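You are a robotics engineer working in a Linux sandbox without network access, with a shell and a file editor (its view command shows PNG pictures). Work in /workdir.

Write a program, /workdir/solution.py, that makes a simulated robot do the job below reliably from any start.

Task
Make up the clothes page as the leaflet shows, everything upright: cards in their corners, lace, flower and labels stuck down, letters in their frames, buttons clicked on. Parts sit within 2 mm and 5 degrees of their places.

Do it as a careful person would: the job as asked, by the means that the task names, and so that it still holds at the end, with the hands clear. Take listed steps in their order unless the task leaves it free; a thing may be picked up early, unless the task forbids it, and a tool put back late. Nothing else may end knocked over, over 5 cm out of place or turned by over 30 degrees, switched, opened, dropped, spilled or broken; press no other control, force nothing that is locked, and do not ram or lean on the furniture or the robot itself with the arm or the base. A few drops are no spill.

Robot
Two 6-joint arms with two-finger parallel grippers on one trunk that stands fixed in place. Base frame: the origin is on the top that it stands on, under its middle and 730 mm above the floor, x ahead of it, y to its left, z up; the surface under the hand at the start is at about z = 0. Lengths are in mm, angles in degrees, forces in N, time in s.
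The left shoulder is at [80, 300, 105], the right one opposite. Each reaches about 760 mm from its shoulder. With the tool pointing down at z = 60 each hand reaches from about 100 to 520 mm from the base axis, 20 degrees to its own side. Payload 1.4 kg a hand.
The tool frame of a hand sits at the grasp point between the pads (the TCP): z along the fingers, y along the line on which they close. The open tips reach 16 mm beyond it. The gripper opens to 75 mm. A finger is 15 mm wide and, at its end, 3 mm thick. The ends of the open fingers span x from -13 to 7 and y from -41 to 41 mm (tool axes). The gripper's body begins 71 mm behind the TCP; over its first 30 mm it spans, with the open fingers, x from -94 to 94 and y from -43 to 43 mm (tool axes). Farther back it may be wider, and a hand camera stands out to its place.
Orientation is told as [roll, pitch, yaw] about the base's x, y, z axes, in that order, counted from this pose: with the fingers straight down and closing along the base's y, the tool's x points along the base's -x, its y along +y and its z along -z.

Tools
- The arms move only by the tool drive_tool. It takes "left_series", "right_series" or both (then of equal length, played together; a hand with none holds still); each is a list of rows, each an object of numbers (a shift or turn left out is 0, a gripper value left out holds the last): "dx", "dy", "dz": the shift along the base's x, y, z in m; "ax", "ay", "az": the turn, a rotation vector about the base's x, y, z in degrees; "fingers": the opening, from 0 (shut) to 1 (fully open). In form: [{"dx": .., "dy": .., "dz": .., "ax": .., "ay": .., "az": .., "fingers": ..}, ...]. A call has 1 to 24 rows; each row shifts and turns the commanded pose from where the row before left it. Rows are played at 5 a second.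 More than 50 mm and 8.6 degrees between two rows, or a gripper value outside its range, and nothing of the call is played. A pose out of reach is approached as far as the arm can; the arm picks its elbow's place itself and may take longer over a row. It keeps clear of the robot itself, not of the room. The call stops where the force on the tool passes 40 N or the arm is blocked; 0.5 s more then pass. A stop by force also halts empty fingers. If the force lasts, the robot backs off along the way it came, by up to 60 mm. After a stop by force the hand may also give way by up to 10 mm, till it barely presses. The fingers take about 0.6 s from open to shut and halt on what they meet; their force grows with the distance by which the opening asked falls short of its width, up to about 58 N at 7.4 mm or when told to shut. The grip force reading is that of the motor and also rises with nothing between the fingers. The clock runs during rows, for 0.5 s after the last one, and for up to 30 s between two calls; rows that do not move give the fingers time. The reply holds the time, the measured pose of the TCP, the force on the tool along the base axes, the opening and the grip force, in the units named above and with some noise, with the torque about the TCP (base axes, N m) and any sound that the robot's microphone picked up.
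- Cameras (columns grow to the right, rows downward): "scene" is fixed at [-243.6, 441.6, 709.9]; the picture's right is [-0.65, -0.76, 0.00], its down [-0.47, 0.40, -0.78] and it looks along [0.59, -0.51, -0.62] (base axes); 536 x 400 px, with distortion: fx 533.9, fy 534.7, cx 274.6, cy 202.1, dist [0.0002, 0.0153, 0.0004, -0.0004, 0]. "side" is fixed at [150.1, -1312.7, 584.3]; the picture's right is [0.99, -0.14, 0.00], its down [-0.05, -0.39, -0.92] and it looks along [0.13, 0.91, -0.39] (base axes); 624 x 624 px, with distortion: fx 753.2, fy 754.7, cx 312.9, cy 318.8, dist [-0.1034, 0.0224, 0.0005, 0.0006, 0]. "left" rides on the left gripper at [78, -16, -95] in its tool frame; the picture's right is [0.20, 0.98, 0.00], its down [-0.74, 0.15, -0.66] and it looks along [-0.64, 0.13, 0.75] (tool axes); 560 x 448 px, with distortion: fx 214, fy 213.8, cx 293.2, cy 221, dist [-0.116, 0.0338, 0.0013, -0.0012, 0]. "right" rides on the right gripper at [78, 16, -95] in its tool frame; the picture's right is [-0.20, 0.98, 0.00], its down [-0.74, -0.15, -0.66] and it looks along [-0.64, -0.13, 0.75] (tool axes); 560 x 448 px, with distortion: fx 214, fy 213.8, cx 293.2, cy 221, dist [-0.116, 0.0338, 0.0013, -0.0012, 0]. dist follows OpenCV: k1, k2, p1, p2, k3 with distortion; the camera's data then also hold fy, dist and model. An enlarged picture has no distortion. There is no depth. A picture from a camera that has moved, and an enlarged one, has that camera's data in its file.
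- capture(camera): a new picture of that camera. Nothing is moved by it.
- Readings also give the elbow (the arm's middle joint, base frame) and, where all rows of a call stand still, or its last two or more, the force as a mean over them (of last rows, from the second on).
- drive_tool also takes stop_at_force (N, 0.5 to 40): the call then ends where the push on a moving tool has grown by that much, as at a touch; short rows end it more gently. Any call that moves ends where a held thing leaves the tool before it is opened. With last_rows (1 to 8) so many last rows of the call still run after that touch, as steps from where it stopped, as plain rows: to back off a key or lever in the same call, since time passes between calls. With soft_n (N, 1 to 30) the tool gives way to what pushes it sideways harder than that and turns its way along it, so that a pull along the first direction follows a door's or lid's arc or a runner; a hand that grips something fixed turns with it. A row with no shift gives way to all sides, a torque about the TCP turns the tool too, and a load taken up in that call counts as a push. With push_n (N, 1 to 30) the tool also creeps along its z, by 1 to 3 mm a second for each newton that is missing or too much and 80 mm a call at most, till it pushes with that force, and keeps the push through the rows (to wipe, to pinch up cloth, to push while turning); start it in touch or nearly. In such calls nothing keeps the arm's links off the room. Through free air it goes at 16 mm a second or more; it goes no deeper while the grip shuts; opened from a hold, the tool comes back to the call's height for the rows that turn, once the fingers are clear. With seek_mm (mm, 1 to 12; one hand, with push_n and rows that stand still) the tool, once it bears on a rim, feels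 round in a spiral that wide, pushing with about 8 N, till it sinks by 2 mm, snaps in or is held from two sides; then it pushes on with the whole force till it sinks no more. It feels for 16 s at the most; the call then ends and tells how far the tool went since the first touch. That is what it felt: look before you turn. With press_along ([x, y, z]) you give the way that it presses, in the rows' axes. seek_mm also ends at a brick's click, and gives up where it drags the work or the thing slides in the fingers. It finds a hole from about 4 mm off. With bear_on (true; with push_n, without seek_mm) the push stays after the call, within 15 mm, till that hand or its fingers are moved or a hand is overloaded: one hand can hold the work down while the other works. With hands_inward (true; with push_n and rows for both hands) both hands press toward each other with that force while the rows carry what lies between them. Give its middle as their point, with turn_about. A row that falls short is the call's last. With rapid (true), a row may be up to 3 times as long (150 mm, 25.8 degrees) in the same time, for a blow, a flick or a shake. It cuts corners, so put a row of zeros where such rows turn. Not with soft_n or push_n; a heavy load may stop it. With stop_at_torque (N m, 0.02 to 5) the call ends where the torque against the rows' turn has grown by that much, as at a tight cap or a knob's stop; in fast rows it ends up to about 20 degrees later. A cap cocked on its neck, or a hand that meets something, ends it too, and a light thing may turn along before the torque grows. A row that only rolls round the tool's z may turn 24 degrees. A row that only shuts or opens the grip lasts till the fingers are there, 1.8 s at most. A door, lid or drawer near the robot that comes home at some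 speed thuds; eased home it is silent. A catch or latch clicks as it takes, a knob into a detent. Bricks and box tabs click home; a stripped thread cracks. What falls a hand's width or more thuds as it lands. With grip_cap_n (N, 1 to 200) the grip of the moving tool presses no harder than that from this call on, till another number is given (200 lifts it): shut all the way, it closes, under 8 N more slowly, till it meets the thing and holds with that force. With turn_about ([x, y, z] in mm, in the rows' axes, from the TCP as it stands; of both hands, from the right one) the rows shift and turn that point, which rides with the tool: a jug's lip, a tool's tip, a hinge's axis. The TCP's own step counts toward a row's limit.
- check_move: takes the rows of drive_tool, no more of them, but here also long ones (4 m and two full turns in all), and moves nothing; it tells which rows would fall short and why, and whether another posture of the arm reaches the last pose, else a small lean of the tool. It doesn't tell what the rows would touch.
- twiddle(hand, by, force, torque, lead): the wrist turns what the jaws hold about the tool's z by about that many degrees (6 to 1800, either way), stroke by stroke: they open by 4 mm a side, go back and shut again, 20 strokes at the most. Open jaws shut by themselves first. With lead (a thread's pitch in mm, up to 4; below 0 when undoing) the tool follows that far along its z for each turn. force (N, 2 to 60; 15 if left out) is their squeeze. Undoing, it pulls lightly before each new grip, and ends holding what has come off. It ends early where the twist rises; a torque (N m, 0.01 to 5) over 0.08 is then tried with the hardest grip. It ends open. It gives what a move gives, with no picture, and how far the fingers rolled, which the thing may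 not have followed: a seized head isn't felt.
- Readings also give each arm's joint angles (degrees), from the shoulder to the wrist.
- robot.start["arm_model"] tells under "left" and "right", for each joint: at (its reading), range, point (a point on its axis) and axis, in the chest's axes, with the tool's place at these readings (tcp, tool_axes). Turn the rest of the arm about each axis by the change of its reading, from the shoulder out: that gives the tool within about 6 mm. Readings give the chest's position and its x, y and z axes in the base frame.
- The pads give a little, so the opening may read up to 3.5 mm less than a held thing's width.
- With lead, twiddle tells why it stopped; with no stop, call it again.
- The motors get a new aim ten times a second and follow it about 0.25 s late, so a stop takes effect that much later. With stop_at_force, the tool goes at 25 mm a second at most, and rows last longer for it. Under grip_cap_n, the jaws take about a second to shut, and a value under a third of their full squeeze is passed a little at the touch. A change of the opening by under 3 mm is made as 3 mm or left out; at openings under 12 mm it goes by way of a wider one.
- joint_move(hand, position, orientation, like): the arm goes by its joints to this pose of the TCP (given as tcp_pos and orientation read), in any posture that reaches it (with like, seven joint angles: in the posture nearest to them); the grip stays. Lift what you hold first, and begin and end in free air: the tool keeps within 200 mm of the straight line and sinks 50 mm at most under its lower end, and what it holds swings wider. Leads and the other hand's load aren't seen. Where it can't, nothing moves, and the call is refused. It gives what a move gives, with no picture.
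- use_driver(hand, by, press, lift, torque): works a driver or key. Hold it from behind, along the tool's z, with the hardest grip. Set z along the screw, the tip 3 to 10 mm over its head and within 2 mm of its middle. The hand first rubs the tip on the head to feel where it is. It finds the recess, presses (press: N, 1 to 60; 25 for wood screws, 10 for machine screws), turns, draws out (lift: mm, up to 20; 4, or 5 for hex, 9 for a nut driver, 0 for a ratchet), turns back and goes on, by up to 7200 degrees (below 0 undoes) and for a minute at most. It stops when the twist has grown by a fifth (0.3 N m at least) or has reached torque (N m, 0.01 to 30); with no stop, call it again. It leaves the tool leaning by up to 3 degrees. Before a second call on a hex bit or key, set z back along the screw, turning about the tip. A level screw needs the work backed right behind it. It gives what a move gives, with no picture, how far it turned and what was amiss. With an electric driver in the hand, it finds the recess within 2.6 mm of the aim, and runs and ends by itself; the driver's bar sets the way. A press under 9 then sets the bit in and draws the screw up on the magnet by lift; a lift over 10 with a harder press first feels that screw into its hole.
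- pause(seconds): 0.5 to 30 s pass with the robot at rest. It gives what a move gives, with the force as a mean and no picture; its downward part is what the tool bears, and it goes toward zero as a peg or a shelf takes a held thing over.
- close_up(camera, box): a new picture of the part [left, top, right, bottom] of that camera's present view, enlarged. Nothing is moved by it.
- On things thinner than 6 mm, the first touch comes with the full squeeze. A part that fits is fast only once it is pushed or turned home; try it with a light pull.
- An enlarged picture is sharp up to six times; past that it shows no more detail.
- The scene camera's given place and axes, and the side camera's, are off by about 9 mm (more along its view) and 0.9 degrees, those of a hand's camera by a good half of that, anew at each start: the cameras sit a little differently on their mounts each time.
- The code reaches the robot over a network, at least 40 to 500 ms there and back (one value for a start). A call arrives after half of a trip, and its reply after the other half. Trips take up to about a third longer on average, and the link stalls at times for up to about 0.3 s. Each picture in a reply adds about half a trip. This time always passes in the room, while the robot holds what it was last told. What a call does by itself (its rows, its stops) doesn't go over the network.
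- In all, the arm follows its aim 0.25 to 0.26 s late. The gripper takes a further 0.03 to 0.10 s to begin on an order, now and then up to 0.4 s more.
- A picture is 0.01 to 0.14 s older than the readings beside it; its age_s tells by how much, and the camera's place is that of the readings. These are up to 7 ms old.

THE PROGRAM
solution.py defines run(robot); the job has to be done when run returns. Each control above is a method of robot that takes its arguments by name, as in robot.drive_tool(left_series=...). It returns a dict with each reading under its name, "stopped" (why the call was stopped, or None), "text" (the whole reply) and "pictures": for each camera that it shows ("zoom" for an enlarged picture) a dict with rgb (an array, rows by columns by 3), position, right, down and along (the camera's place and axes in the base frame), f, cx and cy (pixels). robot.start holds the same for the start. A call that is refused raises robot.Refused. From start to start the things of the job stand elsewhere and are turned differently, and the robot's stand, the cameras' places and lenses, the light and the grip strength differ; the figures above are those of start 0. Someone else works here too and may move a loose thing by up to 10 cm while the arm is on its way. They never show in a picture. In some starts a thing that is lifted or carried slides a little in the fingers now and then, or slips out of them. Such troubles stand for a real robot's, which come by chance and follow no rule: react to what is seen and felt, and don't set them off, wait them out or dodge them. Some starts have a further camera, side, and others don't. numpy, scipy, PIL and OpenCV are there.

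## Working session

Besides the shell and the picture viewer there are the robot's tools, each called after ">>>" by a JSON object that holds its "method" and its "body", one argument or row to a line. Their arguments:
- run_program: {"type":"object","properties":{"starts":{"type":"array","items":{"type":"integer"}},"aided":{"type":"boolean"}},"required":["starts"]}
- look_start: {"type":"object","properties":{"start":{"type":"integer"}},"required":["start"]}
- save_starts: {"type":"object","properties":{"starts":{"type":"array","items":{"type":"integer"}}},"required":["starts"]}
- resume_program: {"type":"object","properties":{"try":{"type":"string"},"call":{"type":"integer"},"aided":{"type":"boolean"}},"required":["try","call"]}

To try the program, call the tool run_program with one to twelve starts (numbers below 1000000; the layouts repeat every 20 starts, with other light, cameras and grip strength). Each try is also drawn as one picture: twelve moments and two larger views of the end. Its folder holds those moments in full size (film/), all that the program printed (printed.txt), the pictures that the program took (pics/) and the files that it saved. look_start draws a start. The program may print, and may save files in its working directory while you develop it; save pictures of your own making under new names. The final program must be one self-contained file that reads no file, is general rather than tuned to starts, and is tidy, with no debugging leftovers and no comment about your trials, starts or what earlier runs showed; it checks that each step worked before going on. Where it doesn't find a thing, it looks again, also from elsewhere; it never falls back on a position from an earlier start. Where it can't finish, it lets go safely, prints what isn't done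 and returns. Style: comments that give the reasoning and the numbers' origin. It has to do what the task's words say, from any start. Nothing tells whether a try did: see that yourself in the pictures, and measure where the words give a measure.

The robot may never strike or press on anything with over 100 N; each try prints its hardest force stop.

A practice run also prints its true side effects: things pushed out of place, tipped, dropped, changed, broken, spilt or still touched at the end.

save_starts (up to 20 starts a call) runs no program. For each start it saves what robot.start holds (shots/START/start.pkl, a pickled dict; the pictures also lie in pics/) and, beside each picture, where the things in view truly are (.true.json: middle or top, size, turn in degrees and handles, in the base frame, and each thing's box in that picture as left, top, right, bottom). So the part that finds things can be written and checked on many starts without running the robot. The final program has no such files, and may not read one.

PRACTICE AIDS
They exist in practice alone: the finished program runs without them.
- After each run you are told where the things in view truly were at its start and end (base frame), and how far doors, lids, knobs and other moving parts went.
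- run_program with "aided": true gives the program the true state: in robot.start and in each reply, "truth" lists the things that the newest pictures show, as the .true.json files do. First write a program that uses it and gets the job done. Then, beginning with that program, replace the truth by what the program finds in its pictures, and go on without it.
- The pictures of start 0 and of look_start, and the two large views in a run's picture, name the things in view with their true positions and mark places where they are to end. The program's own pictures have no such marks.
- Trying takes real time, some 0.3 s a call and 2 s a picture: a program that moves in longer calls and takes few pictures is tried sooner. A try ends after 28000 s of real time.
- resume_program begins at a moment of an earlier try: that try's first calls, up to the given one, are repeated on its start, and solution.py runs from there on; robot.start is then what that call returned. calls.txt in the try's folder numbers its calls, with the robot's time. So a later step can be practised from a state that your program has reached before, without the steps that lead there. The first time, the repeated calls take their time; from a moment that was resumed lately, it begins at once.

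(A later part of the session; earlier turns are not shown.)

>>> {"method": "run_program", "body": {
  "starts": [40,41,42,44,48,49,52,55],
  "aided": true
}}

```text
start 40: the program ran to its end; ended at 1532 s after 855 calls; force stops 0; side effects: none; picture: runs/022_start40/film.png
truly, at the start (base frame, mm): outfit card middle [453.0, 135.0, 28.0], turned -90.0 degrees; floral card middle [353.0, 260.0, 28.0], turned -90.0 degrees; style card middle [353.0, 135.0, 28.0], turned -90.0 degrees; brands card middle [453.0, 260.0, 28.0], turned -90.0 degrees; lace trim middle [258.0, 240.0, 27.0], turned -90.0 degrees; peach flower middle [258.0, 125.0, 33.0], turned -90.0 degrees; clothing label middle [338.0, -330.0, 28.0], turned -90.0 degrees; clothing label middle [338.0, -415.0, 28.0], turned -90.0 degrees; clothing label middle [338.0, -245.0, 28.0], turned -90.0 degrees; letter tile middle [461.0, -291.0, 24.0], turned 74.0 degrees; letter tile middle [425.0, -382.0, 24.0], turned -59.0 degrees; letter tile middle [327.0, -458.0, 24.0], turned 11.0 degrees; letter tile middle [490.0, -32.0, 24.0], turned -87.0 degrees; letter tile middle [482.0, -505.0, 6.0], turned -175.0 degrees; letter tile middle [466.0, -212.0, 24.0], turned -100.0 degrees; letter tile middle [557.0, -300.0, 9.0], turned 71.0 degrees
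truly, at the end (base frame, mm): outfit card middle [363.0, -13.0, 25.0], turned -90.0 degrees; floral card middle [363.0, -100.0, 25.0], turned -90.0 degrees; style card middle [283.0, -13.0, 25.0], turned -90.0 degrees; brands card middle [283.0, -99.0, 25.0], turned -90.0 degrees; lace trim middle [364.0, -100.0, 29.0], turned -90.0 degrees; peach flower middle [364.0, -80.0, 39.0], turned -90.0 degrees; clothing label middle [300.0, -91.0, 30.0], turned -90.0 degrees; clothing label middle [282.0, -91.0, 30.0], turned -90.0 degrees; clothing label middle [266.0, -91.0, 30.0], turned -90.0 degrees; letter tile middle [417.0, 5.0, 28.0], turned -90.0 degrees; letter tile middle [418.0, -20.0, 28.0], turned -90.0 degrees; letter tile middle [417.0, -45.0, 28.0], turned -90.0 degrees; letter tile middle [418.0, -70.0, 28.0], turned -90.0 degrees; letter tile middle [418.0, -95.0, 28.0], turned -90.0 degrees; letter tile middle [417.0, -120.0, 28.0], turned -90.0 degrees; letter tile middle [417.0, -145.0, 28.0], turned -90.0 degrees
The page is made up.
calls 855 cpu 91 wall 1809 MB 288

start 41: the program ran to its end; ended at 1456 s after 794 calls; force stops 0; side effects: none; picture: runs/022_start41/film.png
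truly, at the start (base frame, mm): outfit card middle [453.0, 135.0, 28.0], turned -90.0 degrees; floral card middle [353.0, 260.0, 28.0], turned -90.0 degrees; style card middle [353.0, 135.0, 28.0], turned -90.0 degrees; brands card middle [453.0, 260.0, 28.0], turned -90.0 degrees; lace trim middle [258.0, 240.0, 27.0], turned -90.0 degrees; peach flower middle [258.0, 125.0, 33.0], turned -90.0 degrees; clothing label middle [338.0, -330.0, 28.0], turned -90.0 degrees; clothing label middle [338.0, -415.0, 28.0], turned -90.0 degrees; clothing label middle [338.0, -245.0, 28.0], turned -90.0 degrees; letter tile middle [388.0, -490.0, 6.0], turned -57.0 degrees; letter tile middle [509.0, -431.0, 24.0], turned 76.0 degrees; letter tile middle [480.0, -368.0, 24.0], turned 6.0 degrees; letter tile middle [379.0, -200.0, 24.0], turned -77.0 degrees; letter tile middle [429.0, -423.0, 24.0], turned 19.0 degrees; letter tile middle [484.0, -258.0, 24.0], turned 179.0 degrees; letter tile middle [466.0, -331.0, 24.0], turned 87.0 degrees
truly, at the end (base frame, mm): outfit card middle [364.0, -12.0, 25.0], turned -90.0 degrees; floral card middle [364.0, -99.0, 25.0], turned -90.0 degrees; style card middle [283.0, -12.0, 25.0], turned -90.0 degrees; brands card middle [283.0, -98.0, 25.0], turned -90.0 degrees; lace trim middle [364.0, -99.0, 29.0], turned -90.0 degrees; peach flower middle [364.0, -80.0, 39.0], turned -90.0 degrees; clothing label middle [300.0, -90.0, 30.0], turned -90.0 degrees; clothing label middle [283.0, -90.0, 30.0], turned -90.0 degrees; clothing label middle [265.0, -91.0, 30.0], turned -90.0 degrees; letter tile middle [418.0, 5.0, 28.0], turned -90.0 degrees; letter tile middle [417.0, -20.0, 28.0], turned -90.0 degrees; letter tile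 middle [417.0, -45.0, 28.0], turned -90.0 degrees; letter tile middle [418.0, -70.0, 28.0], turned -90.0 degrees; letter tile middle [417.0, -95.0, 28.0], turned -90.0 degrees; letter tile middle [417.0, -120.0, 28.0], turned -90.0 degrees; letter tile middle [417.0, -145.0, 28.0], turned -90.0 degrees
The page is made up.
calls 794 cpu 83 wall 1686 MB 288

start 42: the program ran to its end; ended at 1672 s after 852 calls; force stops 0; side effects: none; picture: runs/022_start42/film.png
truly, at the start (base frame, mm): outfit card middle [453.0, 185.0, 28.0], turned -90.0 degrees; floral card middle [353.0, 310.0, 28.0], turned -90.0 degrees; style card middle [353.0, 185.0, 28.0], turned -90.0 degrees; brands card middle [453.0, 310.0, 28.0], turned -90.0 degrees; lace trim middle [258.0, 290.0, 27.0], turned -90.0 degrees; peach flower middle [258.0, 175.0, 33.0], turned -90.0 degrees; clothing label middle [338.0, -280.0, 28.0], turned -90.0 degrees; clothing label middle [338.0, -365.0, 28.0], turned -90.0 degrees; clothing label middle [338.0, -195.0, 28.0], turned -90.0 degrees; letter tile middle [525.0, -270.0, 9.0], turned -121.0 degrees; letter tile middle [297.0, -425.0, 9.0], turned -102.0 degrees; letter tile middle [480.0, -359.0, 24.0], turned -42.0 degrees; letter tile middle [377.0, -199.0, 24.0], turned -113.0 degrees; letter tile middle [499.0, -398.0, 24.0], turned 13.0 degrees; letter tile middle [494.0, -148.0, 24.0], turned -104.0 degrees; letter tile middle [460.0, -268.0, 24.0], turned 86.0 degrees
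truly, at the end (base frame, mm): outfit card middle [363.0, 37.0, 25.0], turned -90.0 degrees; floral card middle [364.0, -49.0, 25.0], turned -90.0 degrees; style card middle [283.0, 38.0, 25.0], turned -90.0 degrees; brands card middle [283.0, -49.0, 25.0], turned -90.0 degrees; lace trim middle [364.0, -50.0, 29.0], turned -90.0 degrees; peach flower middle [364.0, -31.0, 39.0], turned -90.0 degrees; clothing label middle [300.0, -41.0, 30.0], turned -90.0 degrees; clothing label middle [282.0, -41.0, 30.0], turned -90.0 degrees; clothing label middle [266.0, -40.0, 30.0], turned -90.0 degrees; letter tile middle [417.0, 55.0, 28.0], turned -90.0 degrees; letter tile middle [418.0, 29.0, 28.0], turned -90.0 degrees; letter tile middle [417.0, 4.0, 28.0], turned -90.0 degrees; letter tile middle [418.0, -21.0, 28.0], turned -90.0 degrees; letter tile middle [417.0, -46.0, 28.0], turned -90.0 degrees; letter tile middle [417.0, -71.0, 28.0], turned -90.0 degrees; letter tile middle [417.0, -95.0, 28.0], turned -90.0 degrees
The page is made up.
calls 852 cpu 85 wall 1990 MB 284

start 44: the program ran to its end; ended at 1645 s after 816 calls; force stops 0; side effects: none; picture: runs/022_start44/film.png
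truly, at the start (base frame, mm): outfit card middle [453.0, 135.0, 28.0], turned -90.0 degrees; floral card middle [353.0, 260.0, 28.0], turned -90.0 degrees; style card middle [353.0, 135.0, 28.0], turned -90.0 degrees; brands card middle [453.0, 260.0, 28.0], turned -90.0 degrees; lace trim middle [258.0, 240.0, 27.0], turned -90.0 degrees; peach flower middle [258.0, 125.0, 33.0], turned -90.0 degrees; clothing label middle [338.0, -330.0, 28.0], turned -90.0 degrees; clothing label middle [338.0, -415.0, 28.0], turned -90.0 degrees; clothing label middle [338.0, -245.0, 28.0], turned -90.0 degrees; letter tile middle [390.0, -440.0, 24.0], turned -88.0 degrees; letter tile middle [493.0, -295.0, 24.0], turned 120.0 degrees; letter tile middle [468.0, -446.0, 24.0], turned 12.0 degrees; letter tile middle [496.0, 25.0, 24.0], turned 121.0 degrees; letter tile middle [442.0, -412.0, 24.0], turned 74.0 degrees; letter tile middle [478.0, -191.0, 24.0], turned -75.0 degrees; letter tile middle [524.0, -368.0, 6.0], turned -90.0 degrees
truly, at the end (base frame, mm): outfit card middle [363.0, -12.0, 25.0], turned -90.0 degrees; floral card middle [364.0, -99.0, 25.0], turned -90.0 degrees; style card middle [284.0, -13.0, 25.0], turned -90.0 degrees; brands card middle [283.0, -99.0, 25.0], turned -90.0 degrees; lace trim middle [365.0, -100.0, 29.0], turned -90.0 degrees; peach flower middle [364.0, -80.0, 39.0], turned -90.0 degrees; clothing label middle [300.0, -91.0, 30.0], turned -90.0 degrees; clothing label middle [282.0, -91.0, 30.0], turned -90.0 degrees; clothing label middle [266.0, -91.0, 30.0], turned -90.0 degrees; letter tile middle [417.0, 5.0, 28.0], turned -90.0 degrees; letter tile middle [418.0, -20.0, 28.0], turned -90.0 degrees; letter tile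 middle [418.0, -45.0, 28.0], turned -90.0 degrees; letter tile middle [418.0, -70.0, 28.0], turned -90.0 degrees; letter tile middle [417.0, -95.0, 28.0], turned -90.0 degrees; letter tile middle [417.0, -120.0, 28.0], turned -90.0 degrees; letter tile middle [417.0, -145.0, 28.0], turned -90.0 degrees
The page is made up.
calls 816 cpu 88 wall 1853 MB 284

start 48: the program ran to its end; ended at 1438 s after 803 calls; force stops 0; side effects: none; picture: runs/022_start48/film.png
truly, at the start (base frame, mm): outfit card middle [453.0, 185.0, 28.0], turned -90.0 degrees; floral card middle [353.0, 310.0, 28.0], turned -90.0 degrees; style card middle [353.0, 185.0, 28.0], turned -90.0 degrees; brands card middle [453.0, 310.0, 28.0], turned -90.0 degrees; lace trim middle [258.0, 290.0, 27.0], turned -90.0 degrees; peach flower middle [258.0, 175.0, 33.0], turned -90.0 degrees; clothing label middle [338.0, -280.0, 28.0], turned -90.0 degrees; clothing label middle [338.0, -365.0, 28.0], turned -90.0 degrees; clothing label middle [338.0, -195.0, 28.0], turned -90.0 degrees; letter tile middle [332.0, -448.0, 6.0], turned -23.0 degrees; letter tile middle [491.0, -358.0, 24.0], turned 140.0 degrees; letter tile middle [506.0, -271.0, 24.0], turned -138.0 degrees; letter tile middle [478.0, -95.0, 24.0], turned 38.0 degrees; letter tile middle [489.0, -400.0, 24.0], turned -154.0 degrees; letter tile middle [465.0, 7.0, 24.0], turned 174.0 degrees; letter tile middle [468.0, -250.0, 24.0], turned -94.0 degrees
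truly, at the end (base frame, mm): outfit card middle [363.0, 37.0, 25.0], turned -90.0 degrees; floral card middle [364.0, -49.0, 25.0], turned -90.0 degrees; style card middle [283.0, 37.0, 25.0], turned -90.0 degrees; brands card middle [283.0, -49.0, 25.0], turned -90.0 degrees; lace trim middle [365.0, -49.0, 29.0], turned -90.0 degrees; peach flower middle [364.0, -32.0, 39.0], turned -90.0 degrees; clothing label middle [301.0, -42.0, 30.0], turned -90.0 degrees; clothing label middle [282.0, -41.0, 30.0], turned -90.0 degrees; clothing label middle [266.0, -41.0, 30.0], turned -90.0 degrees; letter tile middle [418.0, 55.0, 28.0], turned -91.0 degrees; letter tile middle [418.0, 30.0, 28.0], turned -90.0 degrees; letter tile middle [418.0, 5.0, 28.0], turned -90.0 degrees; letter tile middle [418.0, -20.0, 28.0], turned -90.0 degrees; letter tile middle [418.0, -46.0, 28.0], turned -90.0 degrees; letter tile middle [417.0, -70.0, 28.0], turned -90.0 degrees; letter tile middle [417.0, -95.0, 28.0], turned -90.0 degrees
The page is made up.
calls 803 cpu 77 wall 1742 MB 283

start 49: the program ran to its end; ended at 1463 s after 876 calls; force stops 0; side effects: none; picture: runs/022_start49/film.png
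truly, at the start (base frame, mm): outfit card middle [453.0, 85.0, 28.0], turned -90.0 degrees; floral card middle [353.0, 210.0, 28.0], turned -90.0 degrees; style card middle [353.0, 85.0, 28.0], turned -90.0 degrees; brands card middle [453.0, 210.0, 28.0], turned -90.0 degrees; lace trim middle [258.0, 190.0, 27.0], turned -90.0 degrees; peach flower middle [258.0, 75.0, 33.0], turned -90.0 degrees; clothing label middle [338.0, -380.0, 28.0], turned -90.0 degrees; clothing label middle [338.0, -465.0, 28.0], turned -90.0 degrees; clothing label middle [338.0, -295.0, 28.0], turned -90.0 degrees; letter tile middle [443.0, -535.0, 6.0], turned 88.0 degrees; letter tile middle [389.0, -488.0, 24.0], turned -131.0 degrees; letter tile middle [385.0, -392.0, 24.0], turned -41.0 degrees; letter tile middle [435.0, 21.0, 24.0], turned -144.0 degrees; letter tile middle [504.0, -454.0, 24.0], turned 31.0 degrees; letter tile middle [502.0, -74.0, 24.0], turned 115.0 degrees; letter tile middle [402.0, -352.0, 24.0], turned -116.0 degrees
truly, at the end (base frame, mm): outfit card middle [363.0, -63.0, 25.0], turned -90.0 degrees; floral card middle [364.0, -149.0, 25.0], turned -90.0 degrees; style card middle [283.0, -63.0, 25.0], turned -90.0 degrees; brands card middle [283.0, -149.0, 25.0], turned -90.0 degrees; lace trim middle [364.0, -149.0, 29.0], turned -90.0 degrees; peach flower middle [364.0, -132.0, 39.0], turned -90.0 degrees; clothing label middle [300.0, -140.0, 30.0], turned -90.0 degrees; clothing label middle [282.0, -140.0, 30.0], turned -90.0 degrees; clothing label middle [266.0, -141.0, 30.0], turned -90.0 degrees; letter tile middle [418.0, -45.0, 28.0], turned -90.0 degrees; letter tile middle [417.0, -71.0, 28.0], turned -90.0 degrees; letter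 tile middle [417.0, -95.0, 28.0], turned -90.0 degrees; letter tile middle [417.0, -121.0, 28.0], turned -90.0 degrees; letter tile middle [418.0, -145.0, 28.0], turned -90.0 degrees; letter tile middle [417.0, -171.0, 28.0], turned -90.0 degrees; letter tile middle [417.0, -196.0, 28.0], turned -90.0 degrees
The page is made up.
calls 876 cpu 82 wall 1844 MB 288

start 52: the program ran to its end; ended at 1732 s after 925 calls; force stops 0; side effects: none; picture: runs/022_start52/film.png
truly, at the start (base frame, mm): outfit card middle [453.0, 85.0, 28.0], turned -90.0 degrees; floral card middle [353.0, 210.0, 28.0], turned -90.0 degrees; style card middle [353.0, 85.0, 28.0], turned -90.0 degrees; brands card middle [453.0, 210.0, 28.0], turned -90.0 degrees; lace trim middle [258.0, 190.0, 27.0], turned -90.0 degrees; peach flower middle [258.0, 75.0, 33.0], turned -90.0 degrees; clothing label middle [338.0, -380.0, 28.0], turned -90.0 degrees; clothing label middle [338.0, -465.0, 28.0], turned -90.0 degrees; clothing label middle [338.0, -295.0, 28.0], turned -90.0 degrees; letter tile middle [463.0, -501.0, 24.0], turned -127.0 degrees; letter tile middle [455.0, -440.0, 24.0], turned -119.0 degrees; letter tile middle [412.0, -369.0, 24.0], turned -55.0 degrees; letter tile middle [464.0, -88.0, 24.0], turned -65.0 degrees; letter tile middle [536.0, -509.0, 9.0], turned 69.0 degrees; letter tile middle [478.0, -14.0, 24.0], turned 12.0 degrees; letter tile middle [423.0, -499.0, 24.0], turned 81.0 degrees
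truly, at the end (base frame, mm): outfit card middle [364.0, -63.0, 25.0], turned -90.0 degrees; floral card middle [364.0, -149.0, 25.0], turned -90.0 degrees; style card middle [353.0, 85.0, 28.0], turned -90.0 degrees; brands card middle [283.0, -149.0, 25.0], turned -90.0 degrees; lace trim middle [258.0, 190.0, 27.0], turned -90.0 degrees; peach flower middle [258.0, 75.0, 33.0], turned -90.0 degrees; clothing label middle [301.0, -140.0, 30.0], turned -90.0 degrees; clothing label middle [283.0, -140.0, 30.0], turned -90.0 degrees; clothing label middle [266.0, -140.0, 30.0], turned -90.0 degrees; letter tile middle [417.0, -45.0, 28.0], turned -90.0 degrees; letter tile middle [417.0, -69.0, 28.0], turned -90.0 degrees; letter tile middle [418.0, -94.0, 28.0], turned -90.0 degrees; letter tile middle [417.0, -120.0, 28.0], turned -90.0 degrees; letter tile middle [417.0, -145.0, 28.0], turned -90.0 degrees; letter tile middle [417.0, -169.0, 28.0], turned -90.0 degrees; letter tile middle [418.0, -195.0, 28.0], turned -90.0 degrees
Not done: style card, lace, flower
calls 925 cpu 94 wall 1923 MB 324

start 55: the program ran to its end; ended at 1719 s after 955 calls; force stops 0; side effects: none; picture: runs/022_start55/film.png
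truly, at the start (base frame, mm): outfit card middle [453.0, 85.0, 28.0], turned -90.0 degrees; floral card middle [353.0, 210.0, 28.0], turned -90.0 degrees; style card middle [353.0, 85.0, 28.0], turned -90.0 degrees; brands card middle [453.0, 210.0, 28.0], turned -90.0 degrees; lace trim middle [258.0, 190.0, 27.0], turned -90.0 degrees; peach flower middle [258.0, 75.0, 33.0], turned -90.0 degrees; clothing label middle [338.0, -380.0, 28.0], turned -90.0 degrees; clothing label middle [338.0, -465.0, 28.0], turned -90.0 degrees; clothing label middle [338.0, -295.0, 28.0], turned -90.0 degrees; letter tile middle [377.0, -367.0, 24.0], turned -135.0 degrees; letter tile middle [463.0, -370.0, 24.0], turned -95.0 degrees; letter tile middle [503.0, -507.0, 24.0], turned 119.0 degrees; letter tile middle [479.0, -157.0, 24.0], turned -132.0 degrees; letter tile middle [542.0, -376.0, 6.0], turned 96.0 degrees; letter tile middle [400.0, -287.0, 24.0], turned 26.0 degrees; letter tile middle [479.0, -539.0, 6.0], turned -51.0 degrees
truly, at the end (base frame, mm): outfit card middle [363.0, -62.0, 25.0], turned -90.0 degrees; floral card middle [363.0, -149.0, 25.0], turned -90.0 degrees; style card middle [283.0, -62.0, 25.0], turned -90.0 degrees; brands card middle [283.0, -148.0, 25.0], turned -90.0 degrees; lace trim middle [364.0, -149.0, 29.0], turned -90.0 degrees; peach flower middle [364.0, -131.0, 39.0], turned -90.0 degrees; clothing label middle [299.0, -140.0, 30.0], turned -90.0 degrees; clothing label middle [282.0, -140.0, 30.0], turned -90.0 degrees; clothing label middle [265.0, -141.0, 30.0], turned -90.0 degrees; letter tile middle [417.0, -45.0, 28.0], turned -90.0 degrees; letter tile middle [417.0, -70.0, 28.0], turned -90.0 degrees; letter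 tile middle [416.0, -95.0, 28.0], turned -90.0 degrees; letter tile middle [417.0, -120.0, 28.0], turned -90.0 degrees; letter tile middle [417.0, -145.0, 28.0], turned -90.0 degrees; letter tile middle [417.0, -169.0, 28.0], turned -90.0 degrees; letter tile middle [417.0, -195.0, 28.0], turned -90.0 degrees
The page is made up.
calls 955 cpu 124 wall 2026 MB 284
```

```bash
cd /workdir && ./sm 022 12
```

```text
== 022_start40 moves 29
631 x3 letter S: the fingers do not get round it
848 OVER ['letter H']
852 The page is made up.
== 022_start41 moves 24
704 DRAG ('button 3',) right [ 203.7 -151.1 -12. ] [ 0. 0. -1.] [-110. 0. 0.]
787 OVER ['letter O']
791 The page is made up.
== 022_start42 moves 28
216 brands card: (left hand): the held thing left the tool
426 letter C: (right hand): the held thing left the tool
546 letter O: (right hand): the held thing left the tool
693 letter S: (right hand): the held thing left the tool
845 OVER ['letter H']
849 The page is made up.
== 022_start44 moves 26
754 button 4: it is not where it was seen
809 OVER ['letter T']
813 The page is made up.
== 022_start48 moves 25
331 red label: (right hand): the held thing left the tool
800 The page is made up.
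== 022_start49 moves 25
195 x2 floral card: it does not go in
791 DRAG ('button 3',) right [ 194.3 -154.6 -11.6] [-0.1 -0.1 -1. ] [110. 0. 0.]
869 OVER ['letter H']
873 The page is made up.
== 022_start52 moves 23
227 x2 FAILED style card None
321 FAILED lace [-234.4 8.4 -2. 0. -0.1 0. ]
324 FAILED lace [-234.8 8.3 -2. -0. -0.1 -0. ]
583 letter H: (right hand): the held thing left the tool
775 x2 button 4: the fingers do not get round it
853 button 4: it does not go in
909 OVER ['style card', 'lace', 'flower']
912 x2 FAILED style card [-147.8 69.8 3. -0.1 0.2 0. ]
918 FAILED lace [-234.7 8.5 -2. 0. -0.1 -0.1]
921 FAILED lace [-234.6 8.5 -2. 0. -0.1 -0.1]
922 Not done: style card, lace, flower
== 022_start55 moves 33
572 letter H: it is not where it was seen
791 button 3: the fingers closed to 0.0 mm on its 16.0 mm
797 DRAG ('button 3',) right [ 179.8 -146.1 -10.3] [-0.2 -0.3 -0.9] [ 95.3 -55. 0. ]
905 FAILED button 3 [ 0.9 -0.1 -1.5 -2. -0.3 -0.4]
948 OVER ['letter H']
952 The page is made up.
```

```bash
cd /workdir && ls && wc -l src/* && cat build.sh
```

```text
__pycache__
build.sh
dev
lg
mont.py
pics
runs
shots
show
sm
solution.py
src
start0
v
    18 src/00_head.py
    85 src/10_geometry.py
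    42 src/15_kit.py
   131 src/17_parts.py
   182 src/20_view.py
    36 src/22_grid.py
   152 src/25_fit.py
   168 src/30_model.py
    97 src/40_room.py
   230 src/42_find.py
    35 src/45_fingers.py
   269 src/50_hand.py
   184 src/60_plan.py
   187 src/65_move.py
   204 src/70_job.py
  2020 total
#!/bin/sh
# usage: build.sh [dev files...]
cat src/*.py "$@" > solution.py && python -m py_compile solution.py
```

```bash
cd /workdir && cat lg show sm && ./lg 022_start52 40 330 | cut -c1-220 | head -150
```

```text
#!/bin/sh
# usage: lg run from to [grep -v pattern]
grep -v "joints allow a turn about the tool's z of: [^'\"]*\"\] None" runs/$1/log.txt | sed "s/\"\(left\|right\) joints allow[^\"]*\"//; s/  */ /g; s/\[ /[/g; s/ \]/]/g; s/\.\([] ]\)/\1/g; s/-0\([] ]\)/0\1/g" | grep -v "text \[, .stops so far[^,]*,[^,]*\] None" | awk -v a=$2 -v b=$3 '$1>=a && $1<=b' | grep -Ev "${4:-zzzz}" | cut -c1-190
#!/usr/bin/env python
# usage: sh run n n n [run n ...] [w=420] [c=3]
exec(open('/workdir/dev/lib.py').read())
A=[a for a in sys.argv[1:] if '=' not in a]; O=dict(a.split('=') for a in sys.argv[1:] if '=' in a); R={}
for a in A:
    if '_' in a: r=R.setdefault(a,[])
    else: r.append(int(a))
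M([shot(v,ev,int(O.get('w',420)),float(O.get('g',1.25))) for run,ns in R.items() for v,room,ev in replay(run,ns)],int(O.get('c',3)))
#!/bin/sh
# usage: sm RUNNUMBER : mishaps per start, condensed
for d in runs/$1_*; do echo "== ${d#runs/} moves $(grep -c MOVE $d/log.txt)"; grep -E "##|FAILED|OVER \['|Error" $d/log.txt | sed 's/  */ /g; s/^ //; s/## //; s/stopped in row [0-9]* //; s/; the commanded.*//; s/ t [0-9.]*$//' | uniq -c -f1 | sed 's/^ *1 //; s/^ *\([0-9]*\) \([0-9]* \)/\2x\1 /' | cut -c1-100 | head -${2:-14}; done
 44 cal left 10 [-420.1 -265.1]
 48 id black label [-308 120.5 0] 14 -> None True d0 b0
 49 id grey label [-308 120.5 0] 14 -> None True d0 b0
 50 id outfit card [-207.5 120.5 0] 14 -> [-204.8 115.4 5.6 -0.2 -0.1 0] True d0 b0
 51 id lace [-207.5 33.5 0] 14 -> [-205 35.5 1.2 8.8 2.7 0.8] True d0 b0
 52 id letter T [-32 126.5 0] 8 -> [-31.9 126.4 2 0 0 25.2] True d0 b0
 53 id letter E [-105.5 137 0] 8 -> [-105.8 140.3 2 0 0 102.2] True d0 b0
 54 id button 1 [44.5 110 0] 8 -> None False d10 b0
 58 id black label [-201.5 -74.5 0] 14 -> None True d0 b0
 59 id grey label [-201.5 -74.5 0] 14 -> None True d0 b0
 60 id flower [-198.5 -71.5 0] 14 -> None True d0 b0
 64 id button 1 [-39.5 -106.5 0] 8 -> None False d29 b0
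 68 id black label [-185.5 -70.5 0] 14 -> None True d0 b20
 69 id grey label [-185.5 -70.5 0] 14 -> None True d0 b20
 70 id flower [-188.5 -69 0] 14 -> None True d0 b20
 74 id brands card [-326.5 121.5 0] 14 -> [-329.8 115.7 5.5 -0.1 0.1 0] True d0 b13
 75 id floral card [-329.5 19.5 0] 14 -> [-329.7 15.8 5.5 -0.1 0.1 0] True d0 b18
 83 id letter O [252 75.5 0] 8 -> [248.6 74.7 2 0 0 35.2] True d0 b0
 87 id grey label [264 0.5 0] 14 -> [259.7 0.8 6 0 0.2 0.3] True d0 b0
 88 id black label [175.5 0.5 0] 14 -> [174.8 0.8 6 0 0 0] True d0 b0
 89 id button 1 [193.5 -46 0] 8 -> [192.4 -47.3 1 0 0 -1.3] True d0 b0
 90 id button 2 [337.5 -76 0] 8 -> [333.8 -76.1 1 0 0 3.4] True d0 b0
 91 id letter C [339 3.5 0] 8 -> None False d0 b0
 92 id button 3 [39 110 0] 8 -> None False d23 b0
 93 id button 3 [0 110 0] 8 -> None False d21 b0
 97 id button 3 [94.5 -162 0] 8 -> [91.1 -157 -17 0 0 1.9] True d0 b0
 98 id button 4 [300 -147 0] 8 -> [310.3 -144.1 -17 0.1 0 -5.4] True d0 b0
 105 id red label [344 1.5 0] 14 -> [345 0.9 6 0 0 -0.1] True d0 b12
 106 id letter L [321.5 117 0] 8 -> [319.9 117.8 2 0 0 -29] True d0 b16
 110 id letter H [387.5 192 0] 8 -> [389.5 198.2 -13 21.4 115.8 115.9] True d0 b0
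 111 id letter C [380 123 0] 8 -> [380.9 125.5 2 0 0.1 -36.5] True d0 b0
 112 id letter S [375.5 84 0] 8 -> [378.9 85.5 2 0 0 170.4] True d0 b0
 112 missing ['style card', 'flower']
 116 id outfit card [-204.8 115.4 5.6] 8 -> [-205.1 115.8 5.6 0 -0.3 0] True d0 b17
 116 MOVE outfit card left tilt 10 10 idx 1 3 9 0 skew [0 0] slack 6.0 6.0 final
 122 shut 56.2 11.6
 126 watch [-0.8 0.1 37.2 -0.1 -0.2 -0.1] dots 131
 128 watch [0.3 -1.8 12.2 0.1 0.3 -0.2] dots 77
 131 watch [1.2 0.3 9.3 0.8 -0.6 0] dots 65
 132 lower 13.3 F [-0.98, 1.21, 1.56] at [-57.6 25.1 1.5]
 133 press 3 F [-0.93, 0.51, 4.62] at [-57.7 25 0.7]
 134 press -2 F [-0.04, 0.27, 0.13] at [-56.8 26 1.8]
 135 watch [0.6 0 0.1 -0.1 0 0] dots 53
 140 id outfit card [-56.4 26.1 2.5] 8 -> [-56.6 26 2.5 0.2 -0.1 0.1] True d58 b0
 140 PLACED outfit card [0.4 0 0 0 0 0.1] t 142.4
 144 id floral card [-329.7 15.8 5.5] 8 -> [-329.9 15.8 5.5 -0.1 0 0] True d0 b14
 144 MOVE floral card left tilt 25 25 idx 1 3 12 0 skew [0 0] slack 6.0 6.0 final
 149 shut 56.2 9.0
 153 watch [0 2.2 36.9 0.2 -0.7 -0.4] dots 114
 155 watch [0.7 -3 9.7 -0.1 0.1 -0.3] dots 34
 158 watch [0.6 -0.1 6.6 0.2 -0.3 -0.1] dots 35
 159 lower 10.6 F [-0.49, 1.01, 0.18] at [30.4 24.7 4.7]
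 160 press 3 F [-1.45, 2.03, 2.95] at [30.6 24.8 2.5]
 161 press -2 F [0.55, -0.23, 0.04] at [31.8 26.1 4.2]
 162 watch [1.3 0.5 -0.4 -0.1 -0.2 0] dots 34
 169 id floral card [30.4 26.8 2.4] 8 -> [29.4 26.6 2.4 -1.5 -0.2 0.1] True d60 b0
 169 PLACED floral card [0.4 0.6 0 0 0 0.1] t 246.9
 185 id flower [151.5 230 0] 14 -> [150.4 238 -7.2 0 -68.9 -166.3] True d0 b0
 227 FAILED style card None t 371.4
 231 id brands card [-329.8 115.7 5.5] 8 -> [-329.7 115.7 5.5 -0.1 0 0] True d0 b15
 231 MOVE brands card left tilt 15 15 idx 1 3 10 0 skew [0 0] slack 6.0 6.0 final
 238 shut 56.2 10.5
 242 watch [-0.7 1.3 37.2 -0.2 0.2 -1.1] dots 65
 244 watch [1.7 -1.3 12.1 0.4 -0.3 -0.2] dots 25
 248 watch [0.9 -0.1 9.6 0.6 -0.5 -0.1] dots 21
 249 lower 13.6 F [-0.94, 1.63, 1.04] at [29.6 -54.8 3]
 250 press 3 F [-0.53, 0.57, 4.37] at [29.6 -55 2.5]
 251 press -2 F [-1.15, 1.36, -0.59] at [29.5 -54.1 3.9]
 252 watch [0.5 0.1 0.2 -0.3 -0.1 0] dots 30
 257 id brands card [29.8 -54 3] 8 -> [29 -53.8 2.4 -1.3 -0.4 0] True d52 b0
 257 PLACED brands card [0 0.2 0 0 0 0.1] t 374.9
 315 FAILED style card None t 556.6
 318 id lace [-205 35.5 1.2] 8 -> None True d0 b0
 320 id style card [-203 16 0] 14 -> [-204.8 15.8 5.5 0 0.2 0] True d0 b24
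 321 id lace [-205 35.5 1.2] 50 -> [-205.4 34.4 5 0 -0.1 0] True d41 b43
 321 FAILED lace [-234.4 8.4 -2 0 -0.1 0] t 562.3
 324 id lace [-205.4 34.4 5] 8 -> [-205.8 34.3 5 0 -0.1 0] True d0 b0
 324 FAILED lace [-234.8 8.3 -2 0 -0.1 0] t 566.5
 327 id grey label [259.7 0.8 6] 8 -> [259.9 0.8 6 0 0 -0.1] True d0 b0
 327 MOVE grey label right tilt 0 0 idx 0 1 7 0 skew [0 0] slack 6.0 6.0 final
```

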